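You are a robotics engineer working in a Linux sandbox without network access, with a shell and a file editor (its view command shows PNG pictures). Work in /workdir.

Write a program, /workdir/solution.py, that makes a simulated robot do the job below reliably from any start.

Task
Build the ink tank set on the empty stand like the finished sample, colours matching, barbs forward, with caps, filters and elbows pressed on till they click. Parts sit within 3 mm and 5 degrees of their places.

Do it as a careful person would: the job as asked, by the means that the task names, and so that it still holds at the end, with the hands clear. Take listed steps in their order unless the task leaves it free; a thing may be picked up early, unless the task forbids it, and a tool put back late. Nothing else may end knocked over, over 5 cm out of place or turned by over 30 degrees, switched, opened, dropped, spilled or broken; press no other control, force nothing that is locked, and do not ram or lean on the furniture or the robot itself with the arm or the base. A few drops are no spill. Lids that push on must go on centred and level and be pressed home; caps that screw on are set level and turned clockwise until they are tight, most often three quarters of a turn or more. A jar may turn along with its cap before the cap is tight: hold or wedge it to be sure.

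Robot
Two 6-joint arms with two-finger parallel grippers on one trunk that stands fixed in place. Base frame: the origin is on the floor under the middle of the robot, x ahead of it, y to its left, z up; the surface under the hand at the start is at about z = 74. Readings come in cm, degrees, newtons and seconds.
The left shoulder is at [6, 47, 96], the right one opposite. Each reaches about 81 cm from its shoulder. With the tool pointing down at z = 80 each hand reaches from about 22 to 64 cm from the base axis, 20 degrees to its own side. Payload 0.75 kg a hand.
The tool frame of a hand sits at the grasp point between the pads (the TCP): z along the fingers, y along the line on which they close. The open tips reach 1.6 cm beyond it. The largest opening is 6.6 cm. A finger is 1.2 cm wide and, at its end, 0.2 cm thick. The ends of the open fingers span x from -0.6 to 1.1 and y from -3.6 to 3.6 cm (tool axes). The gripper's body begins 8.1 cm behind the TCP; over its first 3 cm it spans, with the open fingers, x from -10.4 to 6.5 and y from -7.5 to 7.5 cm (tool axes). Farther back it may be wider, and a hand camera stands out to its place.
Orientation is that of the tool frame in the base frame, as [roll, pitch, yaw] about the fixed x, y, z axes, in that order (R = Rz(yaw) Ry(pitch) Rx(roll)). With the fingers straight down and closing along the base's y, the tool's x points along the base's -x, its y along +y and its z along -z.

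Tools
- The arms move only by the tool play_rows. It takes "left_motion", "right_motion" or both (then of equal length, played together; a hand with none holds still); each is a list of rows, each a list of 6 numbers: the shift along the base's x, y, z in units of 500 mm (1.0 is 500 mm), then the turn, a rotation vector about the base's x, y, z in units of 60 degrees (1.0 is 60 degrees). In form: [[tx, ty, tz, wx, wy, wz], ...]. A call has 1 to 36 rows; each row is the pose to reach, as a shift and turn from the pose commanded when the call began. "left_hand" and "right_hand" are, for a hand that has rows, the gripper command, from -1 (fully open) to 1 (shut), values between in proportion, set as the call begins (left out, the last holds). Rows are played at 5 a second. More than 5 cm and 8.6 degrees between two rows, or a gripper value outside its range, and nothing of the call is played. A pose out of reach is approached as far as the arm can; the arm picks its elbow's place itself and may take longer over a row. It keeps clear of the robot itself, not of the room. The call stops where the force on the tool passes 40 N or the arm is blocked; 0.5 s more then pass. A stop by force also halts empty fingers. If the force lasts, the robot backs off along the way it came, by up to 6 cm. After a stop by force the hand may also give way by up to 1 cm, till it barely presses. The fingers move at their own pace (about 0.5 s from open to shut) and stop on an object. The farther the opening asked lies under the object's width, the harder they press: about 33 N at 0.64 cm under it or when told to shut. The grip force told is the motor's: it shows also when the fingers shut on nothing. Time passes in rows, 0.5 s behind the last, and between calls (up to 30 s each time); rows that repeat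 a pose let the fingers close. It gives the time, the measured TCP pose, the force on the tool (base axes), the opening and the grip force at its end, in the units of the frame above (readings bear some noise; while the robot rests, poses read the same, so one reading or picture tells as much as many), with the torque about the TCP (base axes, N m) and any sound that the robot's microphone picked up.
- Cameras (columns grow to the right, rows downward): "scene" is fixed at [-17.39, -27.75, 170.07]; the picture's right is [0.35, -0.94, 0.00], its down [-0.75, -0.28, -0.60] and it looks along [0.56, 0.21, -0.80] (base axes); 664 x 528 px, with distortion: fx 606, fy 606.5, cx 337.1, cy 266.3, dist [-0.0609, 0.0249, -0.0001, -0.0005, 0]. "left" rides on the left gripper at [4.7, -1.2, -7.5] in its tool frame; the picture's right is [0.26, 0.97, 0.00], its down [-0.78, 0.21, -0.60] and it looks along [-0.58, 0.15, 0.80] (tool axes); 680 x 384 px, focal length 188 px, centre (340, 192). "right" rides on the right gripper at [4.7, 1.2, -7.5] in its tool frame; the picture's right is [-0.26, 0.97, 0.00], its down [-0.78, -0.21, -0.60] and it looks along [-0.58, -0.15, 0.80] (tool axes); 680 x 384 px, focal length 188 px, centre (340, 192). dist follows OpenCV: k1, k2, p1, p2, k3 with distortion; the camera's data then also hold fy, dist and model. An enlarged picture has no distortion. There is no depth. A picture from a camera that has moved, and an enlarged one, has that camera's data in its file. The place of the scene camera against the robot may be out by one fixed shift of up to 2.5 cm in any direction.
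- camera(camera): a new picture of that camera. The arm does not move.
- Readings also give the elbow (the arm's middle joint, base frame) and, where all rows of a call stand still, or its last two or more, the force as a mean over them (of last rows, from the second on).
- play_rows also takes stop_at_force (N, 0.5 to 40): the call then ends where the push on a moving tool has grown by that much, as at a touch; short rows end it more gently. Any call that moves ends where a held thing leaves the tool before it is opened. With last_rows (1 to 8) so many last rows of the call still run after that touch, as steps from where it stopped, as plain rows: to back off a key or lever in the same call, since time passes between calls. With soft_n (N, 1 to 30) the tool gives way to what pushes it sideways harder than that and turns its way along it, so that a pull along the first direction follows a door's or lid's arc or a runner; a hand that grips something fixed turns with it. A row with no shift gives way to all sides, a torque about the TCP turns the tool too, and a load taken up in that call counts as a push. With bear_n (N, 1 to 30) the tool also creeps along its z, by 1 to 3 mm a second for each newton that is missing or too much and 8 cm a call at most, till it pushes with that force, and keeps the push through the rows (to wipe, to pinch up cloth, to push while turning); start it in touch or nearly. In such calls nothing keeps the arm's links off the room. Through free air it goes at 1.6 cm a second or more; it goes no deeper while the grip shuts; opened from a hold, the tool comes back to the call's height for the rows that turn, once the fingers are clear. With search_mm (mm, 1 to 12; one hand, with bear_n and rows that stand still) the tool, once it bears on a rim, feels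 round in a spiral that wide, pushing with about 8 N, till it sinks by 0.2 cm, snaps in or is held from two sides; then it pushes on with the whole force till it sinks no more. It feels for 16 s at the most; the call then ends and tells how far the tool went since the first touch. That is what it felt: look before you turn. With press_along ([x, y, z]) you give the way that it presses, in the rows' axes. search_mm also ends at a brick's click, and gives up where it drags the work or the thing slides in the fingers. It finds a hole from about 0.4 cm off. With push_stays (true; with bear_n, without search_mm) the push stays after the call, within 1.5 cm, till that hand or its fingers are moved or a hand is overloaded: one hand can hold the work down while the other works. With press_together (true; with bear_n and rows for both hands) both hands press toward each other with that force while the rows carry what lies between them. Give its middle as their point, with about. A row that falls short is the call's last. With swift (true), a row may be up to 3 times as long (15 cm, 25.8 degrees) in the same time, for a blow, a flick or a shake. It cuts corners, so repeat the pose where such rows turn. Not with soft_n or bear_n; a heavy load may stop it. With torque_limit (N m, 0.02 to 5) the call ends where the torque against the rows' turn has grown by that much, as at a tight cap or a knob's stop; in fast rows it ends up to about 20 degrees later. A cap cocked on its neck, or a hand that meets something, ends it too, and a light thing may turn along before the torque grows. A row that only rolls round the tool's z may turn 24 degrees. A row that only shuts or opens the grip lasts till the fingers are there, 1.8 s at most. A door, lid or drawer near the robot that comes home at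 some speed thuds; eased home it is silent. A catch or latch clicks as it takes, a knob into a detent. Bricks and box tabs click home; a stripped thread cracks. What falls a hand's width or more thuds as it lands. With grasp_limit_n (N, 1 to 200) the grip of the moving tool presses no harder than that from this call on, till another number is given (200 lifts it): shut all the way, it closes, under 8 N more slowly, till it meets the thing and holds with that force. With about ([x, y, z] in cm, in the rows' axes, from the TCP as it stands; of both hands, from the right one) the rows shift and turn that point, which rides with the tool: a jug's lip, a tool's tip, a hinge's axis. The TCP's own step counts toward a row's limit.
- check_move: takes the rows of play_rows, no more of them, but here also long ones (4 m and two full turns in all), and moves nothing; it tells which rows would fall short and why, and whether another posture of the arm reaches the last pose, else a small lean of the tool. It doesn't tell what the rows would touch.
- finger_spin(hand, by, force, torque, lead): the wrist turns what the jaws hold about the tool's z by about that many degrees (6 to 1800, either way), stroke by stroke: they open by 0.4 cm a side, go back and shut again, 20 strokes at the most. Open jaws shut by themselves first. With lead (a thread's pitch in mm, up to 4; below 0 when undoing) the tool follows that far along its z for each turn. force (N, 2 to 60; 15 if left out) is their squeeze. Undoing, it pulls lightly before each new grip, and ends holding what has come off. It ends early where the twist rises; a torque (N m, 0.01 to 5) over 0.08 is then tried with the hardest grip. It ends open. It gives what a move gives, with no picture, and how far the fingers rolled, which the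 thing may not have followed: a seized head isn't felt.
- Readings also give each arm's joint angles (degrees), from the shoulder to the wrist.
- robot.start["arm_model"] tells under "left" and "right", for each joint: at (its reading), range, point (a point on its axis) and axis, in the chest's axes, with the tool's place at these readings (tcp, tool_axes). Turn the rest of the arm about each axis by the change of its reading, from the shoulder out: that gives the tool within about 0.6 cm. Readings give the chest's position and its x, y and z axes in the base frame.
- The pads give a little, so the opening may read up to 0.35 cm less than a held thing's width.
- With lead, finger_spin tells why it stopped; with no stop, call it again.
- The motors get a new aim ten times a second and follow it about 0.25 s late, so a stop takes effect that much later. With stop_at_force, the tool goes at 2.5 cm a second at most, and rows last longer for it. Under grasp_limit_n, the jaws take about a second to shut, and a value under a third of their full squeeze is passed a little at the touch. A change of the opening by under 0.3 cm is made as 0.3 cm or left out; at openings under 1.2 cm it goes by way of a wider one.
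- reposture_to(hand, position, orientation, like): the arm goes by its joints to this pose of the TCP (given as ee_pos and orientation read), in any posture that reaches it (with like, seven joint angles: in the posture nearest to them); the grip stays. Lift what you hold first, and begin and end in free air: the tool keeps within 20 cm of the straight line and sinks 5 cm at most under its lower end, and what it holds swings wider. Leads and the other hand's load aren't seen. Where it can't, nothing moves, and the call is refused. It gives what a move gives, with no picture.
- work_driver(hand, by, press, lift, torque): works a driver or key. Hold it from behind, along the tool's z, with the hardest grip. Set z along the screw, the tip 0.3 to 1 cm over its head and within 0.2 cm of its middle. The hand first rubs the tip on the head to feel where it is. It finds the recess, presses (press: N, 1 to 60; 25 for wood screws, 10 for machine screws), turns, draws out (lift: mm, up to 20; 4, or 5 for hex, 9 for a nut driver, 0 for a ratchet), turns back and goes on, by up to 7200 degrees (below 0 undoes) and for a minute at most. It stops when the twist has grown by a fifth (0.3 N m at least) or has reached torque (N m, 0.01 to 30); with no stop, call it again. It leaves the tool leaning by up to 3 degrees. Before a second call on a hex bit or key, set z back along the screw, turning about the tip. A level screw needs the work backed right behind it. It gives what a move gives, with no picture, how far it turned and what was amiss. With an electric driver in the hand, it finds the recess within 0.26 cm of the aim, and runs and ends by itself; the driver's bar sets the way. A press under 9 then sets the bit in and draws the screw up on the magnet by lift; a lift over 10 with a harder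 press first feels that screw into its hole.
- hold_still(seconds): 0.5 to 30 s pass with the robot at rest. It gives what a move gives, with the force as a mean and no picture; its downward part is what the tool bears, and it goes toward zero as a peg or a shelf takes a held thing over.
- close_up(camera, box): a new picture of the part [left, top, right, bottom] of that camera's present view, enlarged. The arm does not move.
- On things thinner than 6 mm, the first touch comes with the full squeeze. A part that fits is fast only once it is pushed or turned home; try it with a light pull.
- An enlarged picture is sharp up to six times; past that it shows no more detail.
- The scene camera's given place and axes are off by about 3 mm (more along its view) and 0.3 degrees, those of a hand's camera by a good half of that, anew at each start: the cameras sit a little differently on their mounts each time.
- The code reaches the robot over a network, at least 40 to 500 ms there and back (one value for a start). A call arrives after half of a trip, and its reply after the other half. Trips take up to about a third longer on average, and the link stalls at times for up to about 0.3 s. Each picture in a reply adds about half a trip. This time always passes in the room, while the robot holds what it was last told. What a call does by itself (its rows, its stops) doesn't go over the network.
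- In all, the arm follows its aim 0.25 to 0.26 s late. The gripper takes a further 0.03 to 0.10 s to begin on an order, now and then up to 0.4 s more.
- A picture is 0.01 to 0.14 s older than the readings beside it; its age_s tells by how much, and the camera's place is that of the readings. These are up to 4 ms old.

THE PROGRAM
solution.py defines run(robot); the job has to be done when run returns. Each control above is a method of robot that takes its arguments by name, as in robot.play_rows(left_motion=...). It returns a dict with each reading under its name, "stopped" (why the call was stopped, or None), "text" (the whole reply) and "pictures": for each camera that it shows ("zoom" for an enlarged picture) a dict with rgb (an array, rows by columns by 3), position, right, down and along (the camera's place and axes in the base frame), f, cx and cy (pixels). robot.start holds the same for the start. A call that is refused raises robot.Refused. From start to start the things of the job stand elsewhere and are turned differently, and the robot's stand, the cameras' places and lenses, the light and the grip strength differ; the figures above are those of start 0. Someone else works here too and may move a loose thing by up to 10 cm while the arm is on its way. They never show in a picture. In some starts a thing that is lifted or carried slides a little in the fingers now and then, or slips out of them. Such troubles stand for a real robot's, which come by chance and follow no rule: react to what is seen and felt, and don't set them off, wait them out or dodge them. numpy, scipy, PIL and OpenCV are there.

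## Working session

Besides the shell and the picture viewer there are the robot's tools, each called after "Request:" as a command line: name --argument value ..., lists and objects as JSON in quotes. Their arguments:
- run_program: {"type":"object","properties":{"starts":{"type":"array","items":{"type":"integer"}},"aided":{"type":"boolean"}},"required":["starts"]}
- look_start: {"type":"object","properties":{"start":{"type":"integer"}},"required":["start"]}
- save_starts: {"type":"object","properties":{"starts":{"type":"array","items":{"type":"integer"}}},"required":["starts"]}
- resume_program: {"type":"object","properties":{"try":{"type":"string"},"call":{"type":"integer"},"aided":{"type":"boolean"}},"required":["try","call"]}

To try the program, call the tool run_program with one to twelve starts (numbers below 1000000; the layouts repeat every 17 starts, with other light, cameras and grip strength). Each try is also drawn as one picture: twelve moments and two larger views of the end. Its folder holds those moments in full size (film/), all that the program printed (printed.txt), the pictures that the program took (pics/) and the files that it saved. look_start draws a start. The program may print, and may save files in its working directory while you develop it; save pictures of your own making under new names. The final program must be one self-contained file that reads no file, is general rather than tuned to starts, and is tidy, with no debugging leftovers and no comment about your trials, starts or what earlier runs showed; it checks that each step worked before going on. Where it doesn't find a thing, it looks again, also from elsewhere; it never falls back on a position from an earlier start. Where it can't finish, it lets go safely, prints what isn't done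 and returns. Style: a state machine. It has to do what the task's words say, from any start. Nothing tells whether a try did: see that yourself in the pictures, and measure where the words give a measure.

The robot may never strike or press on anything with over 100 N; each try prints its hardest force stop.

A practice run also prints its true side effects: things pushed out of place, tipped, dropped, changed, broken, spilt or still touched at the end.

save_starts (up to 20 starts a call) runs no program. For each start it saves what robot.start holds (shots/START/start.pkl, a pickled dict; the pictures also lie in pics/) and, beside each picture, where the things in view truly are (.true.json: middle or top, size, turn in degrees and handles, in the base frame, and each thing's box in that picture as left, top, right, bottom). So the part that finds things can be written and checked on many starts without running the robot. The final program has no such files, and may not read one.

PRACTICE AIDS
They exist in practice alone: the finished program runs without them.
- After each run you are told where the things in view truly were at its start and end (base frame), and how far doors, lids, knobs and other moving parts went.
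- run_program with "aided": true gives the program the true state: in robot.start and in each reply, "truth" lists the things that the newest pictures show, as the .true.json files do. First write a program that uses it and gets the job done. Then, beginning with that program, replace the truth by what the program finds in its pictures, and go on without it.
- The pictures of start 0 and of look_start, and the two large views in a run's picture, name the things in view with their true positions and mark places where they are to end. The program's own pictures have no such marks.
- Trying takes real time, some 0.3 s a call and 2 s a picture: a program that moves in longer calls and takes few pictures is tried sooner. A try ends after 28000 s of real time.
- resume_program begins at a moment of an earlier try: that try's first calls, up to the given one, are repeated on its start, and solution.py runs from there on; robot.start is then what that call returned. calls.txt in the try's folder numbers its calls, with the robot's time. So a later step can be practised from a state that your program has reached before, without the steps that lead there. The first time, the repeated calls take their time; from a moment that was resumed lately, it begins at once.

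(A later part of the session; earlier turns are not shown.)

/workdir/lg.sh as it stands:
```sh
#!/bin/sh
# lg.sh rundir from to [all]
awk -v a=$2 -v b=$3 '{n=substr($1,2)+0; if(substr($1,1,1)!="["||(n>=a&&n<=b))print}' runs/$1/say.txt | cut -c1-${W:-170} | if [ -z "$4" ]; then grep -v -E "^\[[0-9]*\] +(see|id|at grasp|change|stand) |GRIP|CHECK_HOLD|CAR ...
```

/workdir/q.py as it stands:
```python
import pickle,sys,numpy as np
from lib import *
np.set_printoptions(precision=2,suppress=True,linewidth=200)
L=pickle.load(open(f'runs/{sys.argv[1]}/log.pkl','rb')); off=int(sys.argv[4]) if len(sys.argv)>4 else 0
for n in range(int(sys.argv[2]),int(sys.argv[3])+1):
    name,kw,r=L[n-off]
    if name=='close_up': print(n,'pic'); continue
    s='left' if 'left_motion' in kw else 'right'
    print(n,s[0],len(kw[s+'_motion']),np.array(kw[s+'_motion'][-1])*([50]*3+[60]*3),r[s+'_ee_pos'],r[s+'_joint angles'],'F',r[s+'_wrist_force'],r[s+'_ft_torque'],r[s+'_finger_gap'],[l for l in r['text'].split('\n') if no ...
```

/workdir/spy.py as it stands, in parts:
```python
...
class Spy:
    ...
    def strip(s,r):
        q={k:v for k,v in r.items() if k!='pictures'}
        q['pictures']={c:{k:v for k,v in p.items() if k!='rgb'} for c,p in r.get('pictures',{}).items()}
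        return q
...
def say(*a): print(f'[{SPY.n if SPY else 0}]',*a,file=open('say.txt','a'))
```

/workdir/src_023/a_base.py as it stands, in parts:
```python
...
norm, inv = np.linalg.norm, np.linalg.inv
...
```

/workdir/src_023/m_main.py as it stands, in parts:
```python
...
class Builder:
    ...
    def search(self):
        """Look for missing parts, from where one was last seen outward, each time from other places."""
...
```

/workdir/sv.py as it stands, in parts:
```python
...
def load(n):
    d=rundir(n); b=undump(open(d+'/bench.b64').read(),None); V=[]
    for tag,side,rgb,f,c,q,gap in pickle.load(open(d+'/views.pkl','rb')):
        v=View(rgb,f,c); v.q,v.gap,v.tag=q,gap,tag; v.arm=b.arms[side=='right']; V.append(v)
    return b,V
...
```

View /workdir/m.png

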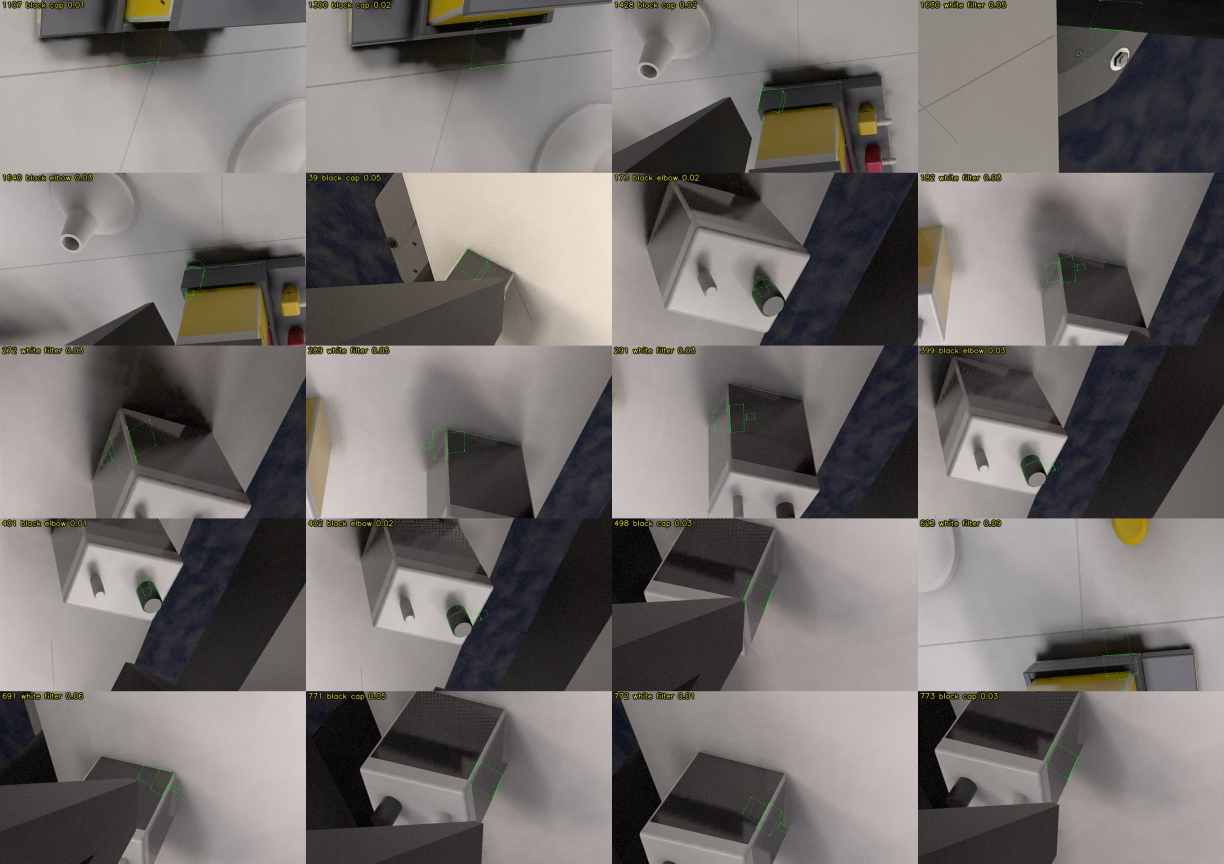

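```bash
cd /workdir && cat > moves.py <<'E'
"""things that moved while no hand was near"""
import sys,glob,pickle,numpy as np
for p in sys.argv[1:]:
  for d in sorted(glob.glob(f'runs/{p}_*')):
    L=pickle.load(open(d+'/log.pkl','rb')); known=[]
    for n,(name,kw,r) in enumerate(L):
        for s in('left','right'):
            if s+'_ee_pos' in r and r[s+'_finger_force']>3:
                for k in known:
                    if np.linalg.norm(np.subtract(r[s+'_ee_pos'],k['c']))<(7.5 if 'square' in k['name'] else 3.2): k['touched']=True
        for t in r.get('truth') or []:
            c=np.array(t['centre']); same=[k for k in known if k['name']==t['name']]
            hit=[k for k in same if np.linalg.norm(k['c']-c)<0.7]
            if hit: hit[0].update(n=n,yaw=t['yaw']); continue
            if 'filter' in t['name']:
                if len(same)>=4 and c[2]<76.2 and not any(k['touched'] for k in same): print(d,n,'new filter',c)
                same=[k for k in same if k['touched']][:1]
            for k in same:
                if not k['touched']: print(d,k['n'],n,t['name'],k['c'],k['yaw'],'->',c,t['yaw'],t.get('tilt'))
                known[:]=[q for q in known if q is not k]
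            known.append(dict(name=t['name'],c=c,n=n,yaw=t['yaw'],touched=False))
E
python3 moves.py 023; W=150 ./lg.sh 023_start37 583 600 all; W=150 ./lg.sh 023_start37 414 424 all; python3 q.py 023_start37 418 422 | cut -c1-170
```

```text
runs/023_start34 126 127 red square tank [49.6 14.1 80. ] -148.0 -> [55.2 -4.7 82.6] -90.0 2
runs/023_start34 154 155 blue square tank [42.5  3.4 80.1] 171.0 -> [55.4  1.4 83.2] -90.0 3
runs/023_start34 186 187 yellow square tank [40.7 41.4 80.1] -179.0 -> [45.4 20.3 92.5] 71.0 2
runs/023_start34 187 188 yellow square tank [45.4 20.3 92.5] 71.0 -> [35.6  0.5 79.9] -30.0 3
runs/023_start34 206 207 yellow square tank [35.8  0.2 80.4] -31.0 -> [55.5 -9.1 83.4] -91.0 2
runs/023_start34 234 235 black square tank [48.  37.  80.1] -158.0 -> [55.2  5.4 82.5] -91.0 3
runs/023_start34 262 263 tank cover plate [ 46.  -17.   75.1] 0.0 -> [ 45.8 -17.1  76.3] 0.0 0
runs/023_start34 264 265 tank cover plate [ 45.8 -17.1  76.3] 0.0 -> [56.  -2.  86.8] -91.0 3
runs/023_start34 295 296 red filler cap [39.5 -3.3 76.3] 93.0 -> [54.2 -4.  86.4] 2.0 4
runs/023_start34 326 327 blue filler cap [ 54.1 -42.3  76.3] -66.0 -> [54.5 -0.6 86.1] -157.0 4
runs/023_start34 355 356 yellow filler cap [ 33.6 -33.   76.5] -145.0 -> [54.3 -8.3 85.6] 114.0 3
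runs/023_start34 359 360 yellow filler cap [54.3 -8.3 85.6] 114.0 -> [54.1 -7.7 87. ] 114.0 1
runs/023_start34 386 387 black filler cap [ 32.8 -27.4  76.6] 154.0 -> [54.1  4.  85.1] -100.0 3
runs/023_start34 390 391 black filler cap [54.1  4.  85.1] -100.0 -> [54.4  4.1 87. ] -101.0 1
runs/023_start34 587 588 red outlet elbow [ 37.3 -28.9  76.1] -122.0 -> [ 46.3 -12.3  76.5] -30.0 3
runs/023_start34 604 605 red outlet elbow [ 46.1 -12.4  76.5] -28.0 -> [49.9 -4.1 78.8] -90.0 2
runs/023_start34 632 633 blue outlet elbow [ 42.2 -25.1  76.5] -13.0 -> [49.9 -0.4 78.1] -90.0 3
runs/023_start34 709 710 black outlet elbow [ 34.  -16.3  76.6] -66.0 -> [35.6 -8.2 76.9] -150.0 2
runs/023_start34 729 730 black outlet elbow [35.6 -8.1 76.5] -151.0 -> [49.9  3.9 79.5] -91.0 2
runs/023_start35 128 129 red square tank [54.9 38.5 80. ] -66.0 -> [55.7  0.4 82.2] -89.0 2
runs/023_start35 155 156 blue square tank [41.9 46.3 80.1] -50.0 -> [55.8  6.2 82.2] -89.0 1
runs/023_start35 158 159 blue square tank [55.8  6.2 82.2] -89.0 -> [55.4  4.9 83.6] -90.0 0
runs/023_start35 186 187 yellow square tank [40.4 10.7 80.2] 158.0 -> [55.  -3.8 82.2] -91.0 4
runs/023_start35 216 217 black square tank [39.5 27.7 80.1] 146.0 -> [55.  10.5 81.7] -90.0 4
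runs/023_start35 246 247 tank cover plate [39.1 -0.5 75.1] 17.0 -> [39.  -0.5 76.5] 17.0 0
runs/023_start35 248 249 tank cover plate [39.  -0.5 76.5] 17.0 -> [55.3  2.9 87. ] -90.0 3
runs/023_start35 251 252 tank cover plate [55.3  2.9 87. ] -90.0 -> [37.7  7.7 98.4] -16.0 20
runs/023_start35 253 254 tank cover plate [37.7  7.7 98.4] -16.0 -> [ 32.4  15.  101. ] -15.0 20
runs/023_start35 255 256 tank cover plate [ 32.4  15.  101. ] -15.0 -> [41.5  0.2 98.9] -15.0 20
runs/023_start35 258 259 tank cover plate [41.5  0.2 98.9] -15.0 -> [54.8  3.3 86.5] -91.0 3
runs/023_start35 261 262 tank cover plate [54.8  3.3 86.5] -91.0 -> [38.1  7.8 98.9] -16.0 20
runs/023_start35 263 264 tank cover plate [38.1  7.8 98.9] -16.0 -> [ 32.1  15.  101. ] -16.0 20
runs/023_start35 265 266 tank cover plate [ 32.1  15.  101. ] -16.0 -> [41.3  0.3 98.9] -15.0 20
runs/023_start35 268 269 tank cover plate [41.3  0.3 98.9] -15.0 -> [35.8 17.5 77.8] 89.0 3
runs/023_start35 286 287 tank cover plate [35.5 17.4 76.6] 90.0 -> [42.6 15.7 93.4] 175.0 42
runs/023_start35 287 288 tank cover plate [42.6 15.7 93.4] 175.0 -> [55.6  2.8 86. ] -91.0 3
runs/023_start35 290 291 tank cover plate [55.6  2.8 86. ] -91.0 -> [55.5  2.9 87.4] -90.0 0
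runs/023_start35 318 319 red filler cap [ 31.  -16.3  76.4] 44.0 -> [53.8  1.3 85.5] 151.0 2
runs/023_start35 350 351 blue filler cap [ 37.  -31.8  77.1] 9.0 -> [35.4 -3.4 76.2] -66.0 4
runs/023_start35 368 369 blue filler cap [35.5 -3.2 76.5] -64.0 -> [54.1  4.6 86.7] -79.0 1
runs/023_start35 397 398 yellow filler cap [ 51.8 -17.5  76.3] 121.0 -> [54.6 -3.  86.4] 91.0 3
runs/023_start35 426 427 black filler cap [ 37.7 -16.7  76.4] 157.0 -> [35.4 -3.4 76.5] 157.0 3
runs/023_start35 444 445 black filler cap [36.1 -3.1 76.6] 157.0 -> [54.2  8.7 86.7] -158.0 3
runs/023_start35 629 630 red outlet elbow [37.4 -9.  76.7] -36.0 -> [35.4 -3.2 76.8] -90.0 2
runs/023_start35 650 651 red outlet elbow [35.5 -3.3 76.5] -91.0 -> [49.6  0.6 78.8] -91.0 1
runs/023_start35 653 654 red outlet elbow [49.6  0.6 78.8] -91.0 -> [50.6  1.  79.1] -91.0 1
runs/023_start35 693 694 blue outlet elbow [ 50.6 -10.4  76.3] -86.0 -> [35.9 -6.8 77.6] -150.0 2
runs/023_start35 713 714 blue outlet elbow [35.6 -7.8 76.7] -150.0 -> [49.9  4.9 79.1] -91.0 1
runs/023_start35 1246 1247 black outlet elbow [ 54.6 -45.9  76.5] -179.0 -> [35.9 -3.9 76.9] -180.0 2
runs/023_start35 1395 1396 black outlet elbow [36.  -3.  76.5] 179.0 -> [50.3  8.8 80.1] -91.0 2
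runs/023_start36 113 114 red square tank [36.4  5.7 80.4] 64.0 -> [42.8  6.3 90.1] 173.0 33
runs/023_start36 114 115 red square tank [42.8  6.3 90.1] 173.0 -> [50.4 -0.2 83.8] -90.0 2
runs/023_start36 116 117 red square tank [50.4 -0.2 83.8] -90.0 -> [50.1  0.1 82.9] -90.0 3
runs/023_start36 144 145 blue square tank [40.1 29.6 80.2] 49.0 -> [50.1  6.5 81.8] -90.0 4
runs/023_start36 180 181 yellow square tank [48.  47.3 80.2] 78.0 -> [ 43.4  30.  104.3] -9.0 15
runs/023_start36 181 182 yellow square tank [ 43.4  30.  104.3] -9.0 -> [49.8 -3.1 82.2] -90.0 4
runs/023_start36 215 216 black square tank [28.5 38.3 80.2] -26.0 -> [50.  10.7 82.5] -90.0 1
runs/023_start36 245 246 tank cover plate [36.4 18.8 76.7] -26.0 -> [50.   3.2 86.3] -89.0 2
runs/023_start36 276 277 red filler cap [ 28.9 -31.6  76.4] 50.0 -> [48.9  1.3 85.3] -55.0 3
runs/023_start36 280 281 red filler cap [48.9  1.3 85.3] -55.0 -> [48.7  1.5 86.8] -55.0 1
runs/023_start36 305 306 blue filler cap [ 26.1 -45.   76.5] -21.0 -> [30.3 -7.4 76.1] -22.0 0
runs/023_start36 323 324 blue filler cap [30.2 -7.2 76.5] -21.0 -> [48.7  4.9 87.7] -51.0 2
runs/023_start36 358 359 yellow filler cap [ 30.  -43.3  76.6] -89.0 -> [48.8 -2.9 85.5] 136.0 4
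runs/023_start36 387 388 black filler cap [ 42.4 -12.2  76.5] 19.0 -> [48.6  9.6 85.9] 95.0 1
runs/023_start36 535 536 red outlet elbow [ 34.3 -18.6  76.5] 105.0 -> [ 41.5 -10.4  86.2] 6.0 35
runs/023_start36 536 537 red outlet elbow [ 41.5 -10.4  86.2] 6.0 -> [44.5  1.4 78.1] -89.0 4
runs/023_start36 599 600 blue outlet elbow [ 50.1 -36.7  77.3] 124.0 -> [30.5 -7.4 77.1] -150.0 2
runs/023_start36 618 619 blue outlet elbow [30.7 -7.4 76.5] -150.0 -> [44.5  5.3 79.4] -90.0 2
runs/023_start36 678 679 black outlet elbow [ 39.9 -30.2  77. ] 44.0 -> [30.7 -7.2 76.9] 180.0 3
runs/023_start36 697 698 black outlet elbow [30.3 -6.7 76.4] 179.0 -> [44.5  9.4 79.5] -90.0 2
runs/023_start37 144 145 red square tank [41.2 42.2 80.1] 3.0 -> [60.   0.1 81.7] -90.0 2
runs/023_start37 174 175 blue square tank [41.6 31.4 80.1] -144.0 -> [60.5  6.2 82. ] -91.0 2
runs/023_start37 227 228 yellow square tank [56.1 39.9 80.2] -45.0 -> [40.4 -6.4 80.2] -150.0 2
runs/023_start37 246 247 yellow square tank [40.3 -6.9 79.9] -148.0 -> [60.2 -4.1 82.9] -89.0 2
runs/023_start37 281 282 black square tank [40.8 16.7 80.1] -29.0 -> [60.1  9.9 82.5] -89.0 2
runs/023_start37 346 347 tank cover plate [44.9  2.7 76.3] -75.0 -> [60.6  2.7 87. ] -90.0 1
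runs/023_start37 371 372 red filler cap [ 51.4 -30.1  76.8] 89.0 -> [ 40.4 -11.2  76.8] -1.0 5
runs/023_start37 391 392 red filler cap [ 40.  -11.3  76.4] 0.0 -> [59.1  1.3 85.9] 91.0 4
runs/023_start37 429 430 blue filler cap [ 40.  -18.3  76.3] -77.0 -> [40.3 -2.9 76.2] -92.0 1
runs/023_start37 449 450 blue filler cap [40.3 -3.2 76.3] -91.0 -> [59.5  5.  86.5] 14.0 4
runs/023_start37 480 481 yellow filler cap [ 55. -31.  77.] -69.0 -> [59.2 -2.8 86.1] 35.0 3
runs/023_start37 508 509 black filler cap [ 37.8 -34.8  76.3] 144.0 -> [40.4 -3.3 75.9] -126.0 2
runs/023_start37 527 528 black filler cap [40.5 -3.2 76.4] -126.0 -> [59.1  8.5 86.8] -82.0 3
runs/023_start37 749 750 red outlet elbow [53.1 -9.4 76.2] 119.0 -> [40.4  0.8 77.1] 151.0 1
runs/023_start37 769 770 red outlet elbow [40.4  1.4 76.3] 150.0 -> [55.4  1.2 78.8] -91.0 3
runs/023_start37 814 815 blue outlet elbow [ 42.  -45.6  76.5] 92.0 -> [40.4 -3.5 76.3] -89.0 3
runs/023_start37 834 835 blue outlet elbow [40.6 -3.1 76.3] -89.0 -> [55.   4.8 79.1] -92.0 1
runs/023_start37 894 895 black outlet elbow [ 49.4 -14.4  76.6] -24.0 -> [40.4 -3.2 77. ] -179.0 4
runs/023_start37 912 913 black outlet elbow [40.4 -3.2 76.6] 179.0 -> [55.1  8.9 79. ] -93.0 2
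runs/023_start38 132 133 red square tank [28.  41.8 80.3] 77.0 -> [45.6 -4.8 81.7] -90.0 3
runs/023_start38 171 172 red square tank [45.2 -3.8 82. ] -90.0 -> [28.9 -7.9 81.3] -180.0 2
runs/023_start38 191 192 red square tank [28.9 -7.8 80.3] 180.0 -> [45.4 -5.1 82.8] -90.0 3
runs/023_start38 223 224 blue square tank [40.  23.4 80. ] 22.0 -> [45.1  0.8 82. ] -90.0 3
runs/023_start38 257 258 yellow square tank [26.5 34.8 80.3] -118.0 -> [44.9 -8.9 81.7] -91.0 2
runs/023_start38 286 287 black square tank [36.6 33.6 80.2] 140.0 -> [45.2  5.2 82.4] -90.0 3
runs/023_start38 315 316 tank cover plate [31.3 16.7 76.6] 82.0 -> [45.3 -2.5 86.1] -91.0 4
runs/023_start38 318 319 tank cover plate [45.3 -2.5 86.1] -91.0 -> [38.   7.9 98. ] -15.0 5
runs/023_start38 321 322 tank cover plate [38.   7.9 98. ] -16.0 -> [44.9 -2.2 87. ] -91.0 2
runs/023_start38 324 325 tank cover plate [44.9 -2.2 87. ] -91.0 -> [38.1  7.8 97.9] -16.0 5
runs/023_start38 327 328 tank cover plate [38.1  7.8 97.9] -16.0 -> [32.  12.7 77.6] 0.0 1
runs/023_start38 347 348 tank cover plate [32.8 11.7 76.4] -1.0 -> [45.3 -2.1 87.6] -91.0 3
runs/023_start38 375 376 red filler cap [27.8  3.2 76.4] 23.0 -> [43.9 -3.9 87. ] -23.0 3
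runs/023_start38 410 411 blue filler cap [ 26.1 -24.3  76.4] 147.0 -> [43.8 -0.2 85.7] -35.0 5
runs/023_start38 445 446 yellow filler cap [ 23.6 -49.9  76.3] -173.0 -> [ 32.  -33.6  89.2] -62.0 46
runs/023_start38 446 447 yellow filler cap [ 32.  -33.6  89.2] -62.0 -> [43.9 -8.3 85.9] 81.0 1
runs/023_start38 474 475 black filler cap [ 24.4 -33.3  76.5] 64.0 -> [43.9  3.7 85.5] -4.0 2
runs/023_start38 657 658 red outlet elbow [ 35.  -51.7  76.6] -115.0 -> [29.  -8.8 76.5] 30.0 2
runs/023_start38 676 677 red outlet elbow [29.2 -8.  76.5] 30.0 -> [39.5 -4.2 78.9] -91.0 3
runs/023_start38 704 705 blue outlet elbow [ 30.5 -38.6  77.5] -22.0 -> [39.7 -0.8 77.9] -91.0 2
runs/023_start38 826 827 black outlet elbow [ 34.  -38.3  77.2] 96.0 -> [29.  -8.5 76.7] -180.0 1
runs/023_start38 845 846 black outlet elbow [29.3 -7.8 76.4] -179.0 -> [39.4  3.7 79.7] -90.0 2
runs/023_start40 132 133 red square tank [29.2  9.2 79.9] 14.0 -> [45.4  0.  83.8] -90.0 3
runs/023_start40 381 382 yellow square tank [38.1 25.6 80.1] 106.0 -> [33.6 12.3 82.2] -119.0 3
runs/023_start40 382 383 yellow square tank [33.6 12.3 82.2] -119.0 -> [25.5  1.  80.6] 0.0 2
runs/023_start40 596 597 yellow square tank [25.8  1.1 80.1] 0.0 -> [45.4 -4.4 83.6] -91.0 3
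runs/023_start40 842 843 blue square tank [37.7 41.8 80.2] 145.0 -> [45.1  6.1 82.4] -91.0 3
runs/023_start40 883 884 blue square tank [45.3  4.7 82.8] -90.0 -> [25.3 13.3 81.9] 90.0 3
runs/023_start40 903 904 blue square tank [25.2 13.  80.1] 91.0 -> [44.7  6.1 82.5] -90.0 3
runs/023_start40 935 936 black square tank [25.9 26.4 80.2] -96.0 -> [45.5  9.8 82.4] -91.0 1
runs/023_start40 964 965 tank cover plate [32.1 -4.7 76.5] -94.0 -> [44.9  2.8 86.9] -90.0 0
runs/023_start40 967 968 tank cover plate [44.9  2.8 86.9] -90.0 -> [38.8  7.7 98.4] -15.0 6
runs/023_start40 970 971 tank cover plate [38.8  7.7 98.4] -15.0 -> [44.8  2.8 87.1] -90.0 2
runs/023_start40 973 974 tank cover plate [44.8  2.8 87.1] -90.0 -> [38.6  7.9 98.1] -15.0 5
runs/023_start40 976 977 tank cover plate [38.6  7.9 98.1] -15.0 -> [32.  13.4 77.6] -120.0 2
runs/023_start40 1001 1002 tank cover plate [26.8  7.4 76.5] -121.0 -> [29.1  4.9 77. ] 120.0 2
runs/023_start40 1018 1019 tank cover plate [28.7  4.9 76.6] 120.0 -> [45.4  2.7 86.7] -90.0 3
runs/023_start40 1050 1051 red filler cap [ 31.8 -16.   76.2] -171.0 -> [44.2  1.  86.2] 83.0 2
runs/023_start40 1084 1085 blue filler cap [ 38.  -43.1  76.9] 46.0 -> [44.   4.8 85.6] 107.0 2
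runs/023_start40 1088 1089 blue filler cap [44.   4.8 85.6] 107.0 -> [44.1  4.9 86.9] 106.0 2
runs/023_start40 1117 1118 yellow filler cap [ 41.8 -10.4  76.4] -148.0 -> [44.1 -3.1 86.6] -134.0 3
runs/023_start40 1144 1145 black filler cap [ 27.5 -16.3  76.2] 171.0 -> [43.8  8.3 88.1] -99.0 3
runs/023_start40 1312 1313 red outlet elbow [ 22.3 -36.4  76.6] 168.0 -> [ 29.1 -19.2  77. ] 180.0 1
runs/023_start40 1330 1331 red outlet elbow [ 29.1 -18.9  76.4] 180.0 -> [39.6  0.7 78.3] -90.0 2
runs/023_start40 1359 1360 blue outlet elbow [ 21.9 -25.1  76.6] 144.0 -> [29.2 -3.2 76.6] 120.0 1
runs/023_start40 1378 1379 blue outlet elbow [29.3 -2.7 76.3] 120.0 -> [39.6  4.7 79.1] -91.0 3
runs/023_start44 119 120 red square tank [40.3 46.1 80.2] -63.0 -> [45.5  0.6 82.3] -90.0 1
runs/023_start44 144 145 blue square tank [27.4 21.7 80.2] 85.0 -> [44.9  6.4 82.5] -90.0 3
runs/023_start44 176 177 yellow square tank [30.3 34.3 80.2] 172.0 -> [45.  -3.3 82. ] -90.0 3
runs/023_start44 207 208 black square tank [35.4 21.6 80.1] 38.0 -> [37.2 19.6 95.9] 161.0 26
runs/023_start44 208 209 black square tank [37.2 19.6 95.9] 161.0 -> [45.5 10.4 82.8] -90.0 3
runs/023_start44 237 238 tank cover plate [29.7  3.9 76.5] -112.0 -> [44.9  3.3 86.7] -90.0 1
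runs/023_start44 265 266 tank cover plate [44.7  2.  86.2] -89.0 -> [45.3  1.3 88.8] -89.0 3
runs/023_start44 267 268 tank cover plate [45.3  1.3 88.8] -89.0 -> [32.5  4.8 78.4] -90.0 2
runs/023_start44 286 287 tank cover plate [32.2  5.  76.3] -90.0 -> [45.3  3.1 87.1] -90.0 1
runs/023_start44 289 290 tank cover plate [45.3  3.1 87.1] -90.0 -> [37.8 -8.3 98.3] -165.0 6
runs/023_start44 292 293 tank cover plate [37.8 -8.3 98.3] -165.0 -> [44.9  3.2 87.1] -91.0 2
runs/023_start44 295 296 tank cover plate [44.9  3.2 87.1] -91.0 -> [37.7 -8.4 98.2] -165.0 5
runs/023_start44 298 299 tank cover plate [37.7 -8.4 98.2] -164.0 -> [32.2  4.3 77. ] -91.0 2
runs/023_start44 318 319 tank cover plate [32.7  5.3 76.4] -90.0 -> [45.   3.4 86.6] -90.0 1
runs/023_start44 343 344 red filler cap [ 38.5 -17.3  76.2] -146.0 -> [44.2  1.3 86.1] 125.0 4
runs/023_start44 369 370 blue filler cap [ 44.2 -16.4  76.1] -21.0 -> [44.   5.6 86.3] -4.0 1
runs/023_start44 398 399 yellow filler cap [29.3 -8.3 76.2] 116.0 -> [44.  -2.6 86.5] -18.0 5
runs/023_start44 427 428 black filler cap [ 27.  -29.1  76.9] 21.0 -> [43.8  9.3 85.6] 172.0 1
runs/023_start44 570 571 red outlet elbow [21.3  1.3 76.3] -154.0 -> [23.4  6.7 79.1] -27.0 60
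runs/023_start44 571 572 red outlet elbow [23.4  6.7 79.1] -27.0 -> [29.1  9.2 77. ] 90.0 4
runs/023_start44 589 590 red outlet elbow [29.1  9.2 76.5] 90.0 -> [39.5  1.3 78.6] -90.0 3
runs/023_start44 645 646 blue outlet elbow [ 25.3 -12.5  76.5] -73.0 -> [29.2 -7.2 76.8] 179.0 3
runs/023_start44 664 665 blue outlet elbow [28.9 -6.9 76.4] 180.0 -> [39.6  5.4 79.3] -90.0 2
runs/023_start44 725 726 black outlet elbow [ 32.1 -12.2  76.5] -42.0 -> [29.2 -7.2 77. ] 180.0 3
runs/023_start44 745 746 black outlet elbow [28.9 -7.1 76.6] 179.0 -> [39.5  9.1 79.4] -90.0 2
runs/023_start47 118 119 red square tank [40.8 33.3 80. ] -112.0 -> [45.5 -5.1 83. ] -90.0 1
runs/023_start47 151 152 blue square tank [37.9 17.3 80.1] 59.0 -> [45.2  1.4 81.7] -90.0 5
runs/023_start47 154 155 blue square tank [45.2  1.4 81.7] -90.0 -> [45.7  0.  84.3] -90.0 1
runs/023_start47 194 195 blue square tank [47.1  1.  84.5] -87.0 -> [32.8 -7.6 81.1] -60.0 2
runs/023_start47 214 215 blue square tank [32.7 -7.7 80. ] -59.0 -> [45.3  1.  82.9] -91.0 1
runs/023_start47 246 247 yellow square tank [37.3 25.3 80.1] 69.0 -> [45.2 -8.6 82.2] -90.0 4
runs/023_start47 272 273 black square tank [26.4 41.5 80.3] 63.0 -> [44.9  5.3 82.4] -90.0 2
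runs/023_start47 304 305 tank cover plate [28.9  4.6 76.6] -70.0 -> [45.4 -1.9 87.2] -90.0 1
runs/023_start47 333 334 red filler cap [ 27.5 -43.3  77. ] 93.0 -> [43.9 -4.5 85.7] -86.0 1
runs/023_start47 358 359 blue filler cap [ 44.8 -47.2  76.3] -1.0 -> [44.3 -0.5 86.2] -75.0 5
runs/023_start47 392 393 yellow filler cap [ 24.1 -51.2  76.3] -88.0 -> [ 31.7 -34.4  87.9] 30.0 39
runs/023_start47 393 394 yellow filler cap [ 31.7 -34.4  87.9] 30.0 -> [44.1 -8.6 86. ] 139.0 0
runs/023_start47 423 424 black filler cap [ 29.9 -26.3  76.2] -160.0 -> [44.1  3.4 85.6] 140.0 3
runs/023_start47 594 595 red outlet elbow [ 27.9 -10.9  76.6] -108.0 -> [39.8 -4.4 78.7] -90.0 1
runs/023_start47 622 623 blue outlet elbow [ 35.5 -15.3  76.4] 111.0 -> [ 31.2 -16.9  78.4] -40.0 2
runs/023_start47 640 641 blue outlet elbow [ 28.8 -16.3  76.5] 179.0 -> [39.6 -0.5 78.2] -90.0 2
runs/023_start47 714 715 black outlet elbow [ 40.9 -47.6  77.3] -89.0 -> [29.4 -8.3 76.8] -180.0 3
runs/023_start47 732 733 black outlet elbow [29.  -8.3 76.5] 178.0 -> [39.7  3.8 79.4] -90.0 2
[583]   see filter 0.77 n156 s0.4 [-0.4  0.4 -0.7 -0.   0.1  8.1]
[583]   PLACED white filter [-0.46  0.36 -0.65 -0.1   0.15  0.  ]
[583] CHOOSE white filter t=946 cpu=197
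[583] LOCATE white filter t=946 cpu=197
[583]   plan white filter 8.6 48 | r1.7 [ 58. -11.] h45 l20 c0.1 > [40.  1.] h0 l20 c0.1 | l1.7 [40.  1.] h-120 l45 c0.7 > [62.  5.] h0 l45 c2.7
[586]   id [ -0.6 -10.7   1.3] black elbow -0.31 t90; white filter -0.32 t0;
[586] SETBACK white filter it is not where it was
[586] CHOOSE white filter t=958 cpu=199
[586] SEARCH white filter t=958 cpu=199
[589]   id [ -8.2 -18.6   1.4] white filter 0.23 t1; black cap -0.21 t1;
[590]   id [-25.9 -22.1   0.7] white filter -0.15 t90; black cap -0.20 t90;
[591]   id [-28.  -12.1   0.8] white filter -0.08 t90; black elbow -0.08 t0;
[592]   id [ -9.9 -17.2   0.9] white filter -0.29 t90; black elbow -0.41 t180;
[593]   id [-16.7 -17.6   1.3] white filter -0.25 t0; black elbow -0.32 t180;
[594]   id [ -7.7 -19.3   1. ] black elbow -0.44 t0; white filter -0.51 t90;
[595]   id [-0.7 -9.6  1.4] white filter -0.23 t0; black elbow -0.24 t0;
[596]   id [-20.2  -8.8   0.9] white filter -0.19 t91; white filter -0.29 t0;
[596] CHOOSE white filter t=963 cpu=210
[596] LOCATE white filter t=963 cpu=210
[596]   plan white filter 8.3 51 | r1.7 [ 52. -16.] h-75 l4 c0.0 > [40.  1.] h-150 l5 c0.0 | l1.7 [40.  1.] h-120 l45 c0.7 > [62.  5.] h0 l45 c2.7
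[598]   id [ -8.3 -18.7   1.4] white filter 0.26 t0; white filter -0.20 t90;
[598]   change [-0.54 -0.93  0.47  1.08  0.21  0.  ]
[598] GRIP white filter t=983 cpu=211
[600]   see filter 0.80 n165 s0.2 [ 0.   0.  -0.3  0.   0.   0. ]
[415]   id [-20.7 -21.1   1. ] blue cap 0.22 t0; blue cap 0.05 t180;
[415]   change [-1.2   0.38 -1.83  0.15  0.18  0.  ]
[415] GRIP blue cap t=665 cpu=170
[417]   see cap 0.85 n177 s0.3 [ 0.2 -0.2 -0.6  0.1  0.  -0. ]
[420]   gap 2.93 1.6 [-2.85 -1.73 -3.03 -0.37  0.46  0.21]
[421] SETBACK blue cap the grip has missed
[421] LOCATE blue cap t=675 cpu=170
[421]   plan blue cap 6.6 32 | r1.6 [ 40. -18.] h-180 l0 c0.0 > [40. -3.] h-180 l0 c0.0 | l1.6 [40. -3.] h-105 l40 c0.6 > [59.  5.] h-0 l40 c1.0
[423]   id [-20.6 -21.2   1. ] blue cap 0.24 t0; blue cap 0.07 t180;
[423]   change [ 0.32 -0.52  0.19 -0.25 -0.37 -0.  ]
[423] GRIP blue cap t=683 cpu=172
418 r 5 [ 0.04 -0.04 -1.7   0.02 -0.21  0.87] [39.85, -18.06, 76.3] [40.6, 35.7, 0.0, 97.7, -0.2, 45.4, 41.4] F [0.1, -0.5, 1.5] [-0.04, 0.08, 0.01] 2.93 []
419 r 4 [ 0.6   0.46  0.37  0.69 -0.9  -0.25] [40.25, -17.87, 76.4] [40.5, 35.8, 0.0, 97.3, -0.2, 45.0, 41.5] F [-3.9, -2.0, 0.9] [0.05, -0.07, 0.02] 2.93 []
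420 r 4 [-0.7  -0.27  0.12 -0.54  0.76  0.07] [39.75, -18.13, 76.05] [40.6, 35.9, 0.0, 97.9, -0.2, 45.1, 41.6] F [2.3, 1.5, -1.4] [0.1, -0.09, 0.0] 2.93 []
421 r 1 [0. 0. 0. 0. 0. 0.] [39.74, -18.14, 76.06] [40.6, 35.9, 0.0, 98.0, -0.2, 45.1, 41.6] F [1.3, 2.0, -1.4] [0.08, -0.1, 0.04] 2.93 []
422 r 35 [  -0.27    0.01    3.22    1.46   -0.16 -179.9 ] [39.6, -17.84, 80.13] [41.1, 32.5, 0.0, 94.4, -0.5, 55.0, -137.4] F [0.6, 1.4, 2.2] [-0.06, 0.13, -0.07] 2.93 [
```

```bash
cd /workdir && rm moves.py; cat > placed.py <<'E'
import sys,glob,re,numpy as np,collections
np.set_printoptions(precision=2,suppress=True,linewidth=200)
G=collections.defaultdict(list); S=collections.defaultdict(list)
for p in sys.argv[1:]:
  for f in sorted(glob.glob(f'runs/{p}_*/say.txt')):
    kind=''
    for l in open(f):
        m=re.search(r' plan \w+ (\w+)',l)
        if m: kind=m[1]
        m=re.search(r'see (.*?) ([\d.]+) n(\d+)',l)
        if m: sc=float(m[2]); S[m[1],kind].append((sc,int(m[3]),f[14:16]+l.split()[0]))
        m=re.search(r'PLACED (\w+) (\w+) (.*)',l)
        if m:
            if m[3]=='False': print(f,l.strip(),sc)
            else: G[m[2]].append(np.r_[np.array(m[3].strip('[]').split(),float),sc])
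for k,A in G.items(): A=np.array(A); print(k,len(A),'min',A.min(0),'max',A.max(0))
for k in sorted(S): print(k,len(S[k]),sorted(S[k])[:3],'n',min(s[1] for s in S[k]))
E
python3 placed.py 023; grep -h -B1 -A0 "pushed" runs/023_*/say.txt | grep -A1 "heard: snap *$" | grep pushed | awk '{print $3}' | sort | uniq -c | tr '\n' ' '; grep -h "on top" runs/023_*/say.txt | cut -c1-60
```

```text
tank 32 min [-1.74 -2.31 -1.72 -2.02 -1.67 -0.57  0.7 ] max [2.16 0.9  0.32 0.52 1.41 0.47 0.93]
plate 8 min [-0.43 -0.84 -1.92 -0.06  0.12 -0.09  0.87] max [ 0.27  0.67 -0.33  0.49  0.55  0.43  0.94]
cap 32 min [-2.25 -2.04 -0.95 -0.48 -0.42 -0.    0.7 ] max [ 0.39  1.74  2.18  0.51  0.57 -0.    0.89]
filter 32 min [-1.16 -0.62 -1.54 -0.32 -0.27 -0.01  0.72] max [-0.02  0.37  0.91  0.41  0.59  0.01  0.83]
elbow 30 min [-1.16 -0.66 -1.27 -0.24 -0.28 -4.6   0.76] max [-0.32  0.77  1.39  0.48  0.12  1.07  0.94]
('cap', 'cap') 77 [(0.7, 134, '44[446]'), (0.72, 139, '40[1165]'), (0.72, 144, '37[553]')] n 131
('elbow', 'elbow') 114 [(0.61, 162, '35[761]'), (0.73, 148, '38[652]'), (0.73, 163, '47[588]')] n 102
('filter', 'filter') 80 [(0.64, 191, '35[463]'), (0.64, 194, '44[539]'), (0.66, 240, '38[601]')] n 146
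('held', 'cap') 105 [(0.54, 109, '40[1144]'), (0.55, 81, '37[527]'), (0.55, 102, '44[427]')] n 73
('held', 'elbow') 139 [(0.78, 108, '35[732]'), (0.79, 98, '36[678]'), (0.8, 110, '36[538]')] n 77
('held', 'filter') 102 [(0.67, 130, '44[485]'), (0.67, 200, '38[607]'), (0.7, 134, '47[460]')] n 101
('held', 'plate') 61 [(0.72, 76, '47[318]'), (0.79, 267, '44[320]'), (0.8, 114, '44[239]')] n 76
('held', 'tank') 182 [(0.67, 303, '47[139]'), (0.71, 316, '37[213]'), (0.71, 387, '40[611]')] n 77
('peg board', 'cap') 11 [(0.68, 502, '44[420]'), (0.7, 520, '37[471]'), (0.73, 536, '35[343]')] n 25
('peg board', 'elbow') 10 [(0.66, 497, '38[697]'), (0.73, 542, '38[818]'), (0.75, 323, '47[705]')] n 287
('peg board', 'filter') 6 [(0.75, 577, '47[486]'), (0.79, 579, '47[515]'), (0.8, 493, '44[505]')] n 201
('plate', 'plate') 28 [(0.84, 383, '35[282]'), (0.86, 346, '40[1014]'), (0.87, 320, '44[334]')] n 149
('post', 'cap') 60 [(0.0, 0, '34[390]'), (0.0, 0, '36[280]'), (0.0, 0, '36[331]')] n 0
('post', 'filter') 55 [(0.27, 57, '38[630]'), (0.71, 57, '38[634]'), (0.74, 44, '47[462]')] n 33
('set', 'cap') 92 [(0.65, 1112, '40[1164]'), (0.66, 655, '36[390]'), (0.67, 892, '44[360]')] n 434
('set', 'elbow') 89 [(0.72, 405, '36[651]'), (0.72, 749, '35[656]'), (0.73, 900, '37[803]')] n 386
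('set', 'filter') 87 [(0.59, 870, '37[628]'), (0.6, 884, '37[632]'), (0.61, 898, '36[499]')] n 601
('set', 'plate') 31 [(0.0, 0, '35[251]'), (0.0, 0, '35[261]'), (0.0, 0, '38[318]')] n 0
('set', 'tank') 116 [(0.66, 887, '36[205]'), (0.7, 533, '36[184]'), (0.71, 921, '47[292]')] n 161
('tank', 'tank') 76 [(0.7, 404, '38[249]'), (0.72, 404, '44[136]'), (0.74, 389, '40[154]')] n 180
     36 12       7 15      19 19      27 26 [475]   on top [-1.9 -0.8 20. ] [-4.7 -5.4  3.5]
[487]   on top [-1.5 -1.2 20. ] [-0.6 -0.5  6.2]
[676]   on top [-1.   1.1 20.1] [-2.4  1.6  5.5]
[741]   on top [-1.8  0.2 20.4] [-5.1  5.6  7.1]
[755]   on top [-0.8  0.2 24.4] [-1.5  1.5  2.9]
[767]   on top [-1.4  1.3 20.9] [-6.1  5.8  4.1]
[567]   on top [-1.3 -1.1 20. ] [-0.1 -0.1  4.6]
[581]   on top [-1.9 -3.5 19.2] [-1.8 -1.2  9.5]
[797]   on top [-1.   1.3 20.5] [-3.   2.9  4.4]
[778]   on top [-3.2 -4.3 18.6] [-3.3 -2.8  9.8]
[792]   on top [-0.6 -3.6 19.3] [-3.8 -5.  11.4]
[614]   on top [-1.1  4.1 19.7] [-4.6  6.   6.6]
[628]   on top [-0.7  3.9 19.5] [-4.1  6.2  9.1]
[667]   on top [-1.2 -0.  20.1] [-3.2 -5.6  7. ]
```

```bash
cd /workdir && for a in "34 460 490" "36 550 584" "44 600 631" "47 652 670"; do set -- $a; echo == $1; W=90 ./lg.sh 023_start$1 $2 $3 all | grep -E "pushed|sunk|sits|on top|see (elbow|filter)|snap"; done
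```

```text
== 34
[461]   sunk [-0.4  0.   6.6 -0.3  0.1  0. ] F[0.4 1.5 1.5]
[462]   sunk [-1.1 -0.6  2.6 -0.5  0.4 -0.1] F[-3.2 -4.6  1.6]
[463]   pushed 12 [ 0.4 -1.3 -1.6  0.5 -0.  -0.2] [10.5  9.3 10.1]
[464]   pushed 19 [-0.8 -2.4 -2.3  0.5  0.5 -0.5] [ 5.   2.8 13.2]
[465]   pushed 26 [-1.  -2.4 -2.7  0.8  0.4 -0.6] [ 6.   5.9 19.2]
[467]   sits [ 0.4 -1.5  1.5  3.9 -6.5 -1. ] F[5.5 6.8 0.7]
[470]   see filter 0.83 n190 s1.3 [-0.1 -0.2  1.  -0.3 -0.1  0. ]
[475]   on top [-1.9 -0.8 20. ] [-4.7 -5.4  3.5]
[477]   pushed 15 [-3.4 -0.7 -2.7  0.2  0.7 -0.3] [ 6.1  5.7 15.4]
[478]   pushed 22 [-4.3 -1.  -3.4  0.2  0.9 -0.1] [ 5.2  5.9 20.6]
[482]   see filter 0.83 n164 s1.4 [ 0.1  0.2 -0.7 -0.3 -0.2  0. ]
[487]   on top [-1.5 -1.2 20. ] [-0.6 -0.5  6.2]
[489]    TEXT heard: snap
[489]   pushed 15 [-1.6 -0.6 -0.9  0.4  0.7 -0.2] [ 4.5  2.5 15.1]
== 36
[552]   sunk [-0.9 -0.4  4.6  0.4 -0.2 -0.5] F[-0.1  0.3  2.4]
[553]   sunk [-1.  -0.5  2.   0.4 -0.1 -0.4] F[-0.7 -3.4  4.8]
[554]   pushed 12 [ 0.   0.  -0.3  0.6 -0.2 -0.1] [7.1 9.8 9.1]
[555]   pushed 19 [ 0.1 -0.1 -0.4  0.9  0.1 -0.3] [10.3 10.9 12. ]
[556]   pushed 26 [ 0.2 -0.2 -0.6  1.1  0.2 -0.4] [10.  12.1 15.8]
[558]   sits [-1.3 -0.3  2.7  1.7 -0.4 -1.1] F[-0.9 -1.7  0.2]
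[561]   see elbow 0.90 n164 s1.4 [-1.   0.1  2.6 -0.1  0.5 -1.6]
[567]   on top [-1.3 -1.1 20. ] [-0.1 -0.1  4.6]
[569]   pushed 15 [-2.1 -1.1 -1.4 -0.2  0.3 -0.3] [-0.4 -0.7 13.6]
[570]   pushed 22 [-2.2 -1.6 -1.6  0.2  0.4 -0.5] [ 2.   0.9 16.7]
[571]   pushed 29 [-2.  -1.5 -1.8  0.3  0.4 -0.5] [ 6.9  9.1 25.7]
[572]   pushed 36 [-2.1 -1.6 -1.9  0.5  0.4 -0.7] [ 4.6  5.3 29.7]
[576]   see elbow 0.91 n164 s0.9 [-1.1  0.1  3.1 -0.1  0.5 -0. ]
[581]   on top [-1.9 -3.5 19.2] [-1.8 -1.2  9.5]
[583]    TEXT heard: snap
[583]   pushed 15 [-1.3 -1.5 -1.4  0.5  0.2 -0.4] [ 5.7  9.1 12.3]
== 44
[600]   sunk [-0.5  0.5  5.6 -0.3 -0.1  0.3] F[0.8 0.  1.9]
[601]   sunk [-0.5  0.6  2.3 -0.1  0.1  0.3] F[-1.5  2.   2.1]
[602]   pushed 12 [ 0.1 -0.1 -1.  -0.2 -0.1  0.1] [ 3.4 -4.   8.3]
[603]   pushed 19 [ 0.1 -0.  -1.1 -0.5 -0.   0.6] [  7.3 -10.3  13.3]
[604]   pushed 26 [ 0.2  0.1 -1.2 -0.6 -0.   0.5] [ 5.3 -7.2 17. ]
[606]   sits [-0.7  0.2  1.7 -0.8 -0.2  0.8] F[0.3 0.  2.9]
[609]   see elbow 0.86 n161 s1.1 [-0.9  0.2  2.   0.2  0.3  0.4]
[614]   on top [-1.1  4.1 19.7] [-4.6  6.   6.6]
[616]   pushed 15 [-1.6  1.6 -1.4  0.2  0.2  0.4] [ 3.7 -6.5 14.3]
[617]   pushed 22 [-1.6  1.9 -1.4 -0.   0.4  0.4] [ 0.2 -0.6 16.7]
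[618]   pushed 29 [-1.5  1.9 -1.5 -0.1  0.4  0.4] [ 2.4 -2.2 23.1]
[619]   pushed 36 [-1.4  2.2 -1.7 -0.1  0.4  0.6] [ 5.5 -7.6 28.9]
[623]   see elbow 0.88 n159 s1.1 [-0.5 -0.   2.   0.2  0.4  1. ]
[628]   on top [-0.7  3.9 19.5] [-4.1  6.2  9.1]
[630]    TEXT heard: snap
[630]   pushed 15 [-1.4  0.6 -1.5 -0.1  0.3  0.4] [ 2.2 -3.6 13.4]
== 47
[652]   sunk [-0.6  0.1  5.  -0.1  0.1  0.4] F[0.1 0.4 2. ]
[653]   sunk [-0.6 -0.3  2.8 -0.2  0.2  0.5] F[-0.2 -0.4  2.1]
[654]   pushed 12 [ 0.3 -0.1 -0.7  0.1  0.1 -0.1] [0.7 1.2 7.7]
[655]   pushed 19 [ 0.3 -0.3 -0.8  0.3  0.  -0.3] [ 5.2  6.9 13.6]
[656]   pushed 26 [ 0.3 -0.4 -0.8  0.6 -0.  -0.7] [ 5.4  6.3 16.9]
[658]   sits [-0.6 -0.2  2.4  0.4 -0.1  0.2] F[-0.6 -0.9 -0.6]
[661]   see elbow 0.87 n159 s1.0 [-0.9 -0.1  2.2 -0.1  0.   0.2]
[667]   on top [-1.2 -0.  20.1] [-3.2 -5.6  7. ]
[669]    TEXT heard: snap
[669]   pushed 15 [ 0.1 -0.4 -1.2  0.2  0.   0.1] [ 4.3  6.5 12.9]
```

```bash
cd /workdir && python3 - <<'E'
import glob,re,numpy as np
np.set_printoptions(precision=1,suppress=True,linewidth=200)
for f in sorted(glob.glob('runs/023_*/say.txt')):
    out=[];snap=False
    for l in open(f):
        m=re.search(r' plan (\w+) (\w+).*?\| ([lr]).*?> .*? l(\d+)',l)
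        if m: kind=m[2][0]; side=m[3]; lean=m[4]
        if 'heard: snap' in l: snap=True
        m=re.search(r'pushed (\d+) \[(.*?)\] \[(.*?)\]',l)
        if m and snap: F=np.array(m[3].split(),float); out.append(f'{kind}{m[1]}({F[2]:.0f})'); snap=False
    print(f[14:16],*out)
E
```

```text
34 c12(11) c12(12) c12(10) c12(12) f19(14) f15(15) f19(14) f19(18) e12(14) e12(12) e12(12) e26(17)
35 c12(14) c12(10) c12(11) c12(9) f26(19) f26(21) f19(13) f26(16) e15(13) e26(22) e12(16)
36 c12(10) c12(15) c12(12) c12(13) f26(18) f26(17) f26(18) f26(22) e15(12) e19(14) e26(16) e26(18)
37 c12(14) c12(10) c12(11) c12(14) f26(20) f26(21) f26(19) f19(19) e15(13) e26(20) e26(16) e12(11)
38 c12(15) c12(14) c12(10) c12(11) f26(18) f26(19) f19(16) f12(12) e19(13) e26(15) e15(13) e12(12) e19(15)
40 c12(15) c12(10) c19(15) c19(14) f26(21) f19(15) f19(15) f26(16) e26(18)
44 c12(13) c12(12) c12(12) c12(11) f26(18) f26(21) f12(13) f26(23) e15(13) e19(12) e19(15) e12(12)
47 c12(11) c12(10) c12(11) c12(14) f19(15) f26(18) f19(18) f19(17) e19(13) e15(13) e12(12) e26(19)
```

```bash
cd /workdir
grep -l "left the tool" runs/*/say.txt runs/*/printed.txt 2>/dev/null; ls -d runs/01[5-9]_* runs/02[01]_* | tr '\n' ' '; cat slips.py | head -20; python3 slips.py 023 | cut -c1-160 | head -20
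```

```text
runs/015_start9/say.txt
runs/020_start19/say.txt
runs/015_start2 runs/015_start5 runs/015_start6 runs/015_start9 runs/016_start6 runs/017_start5 runs/018_start5 runs/019_start5 runs/020_start18 runs/020_start19 runs/020_start22 runs/020_start23 runs/021_start18 runs/021_start19 runs/021_start22 runs/021_start23 import pickle,glob,numpy as np,sys
for f in sorted(glob.glob('runs/*/log.pkl')):
    if f<'runs/'+sys.argv[1]: continue
    L=pickle.load(open(f,'rb'))
    w=0
    for i,(n,kw,r) in enumerate(L):
        if n!='play_rows': continue
        s='left' if 'left_motion' in kw else 'right'; m=np.array(kw[s+'_motion'])
        if len(m)>1 and abs(np.diff(m[:,3:],axis=0)).max()>1: w+=1
        if 'left the tool' in r['text']:
            print(f,i,len(m),[l for l in r['text'].split('\n') if not l.startswith(('left','right','chest'))])
            for n2,k2,r2 in L[max(i-5,0):i+1]:
                if n2=='play_rows': print('   ',r2['time'],r2[s+'_ee_pos'],r2[s+'_finger_gap'],r2[s+'_finger_force'])
    if w: print(f,'wraps',w)
    if '021' in f: print(f,max(r.get('left_finger_force',0) for _,_,r in L),max(r.get('right_finger_force',0) for _,_,r in L))
runs/023_start34/log.pkl wraps 1
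runs/023_start35/log.pkl wraps 1
runs/023_start36/log.pkl wraps 2
runs/023_start37/log.pkl wraps 3
runs/023_start38/log.pkl wraps 1
runs/023_start40/log.pkl wraps 4
runs/023_start44/log.pkl wraps 4
runs/023_start47/log.pkl wraps 2
```

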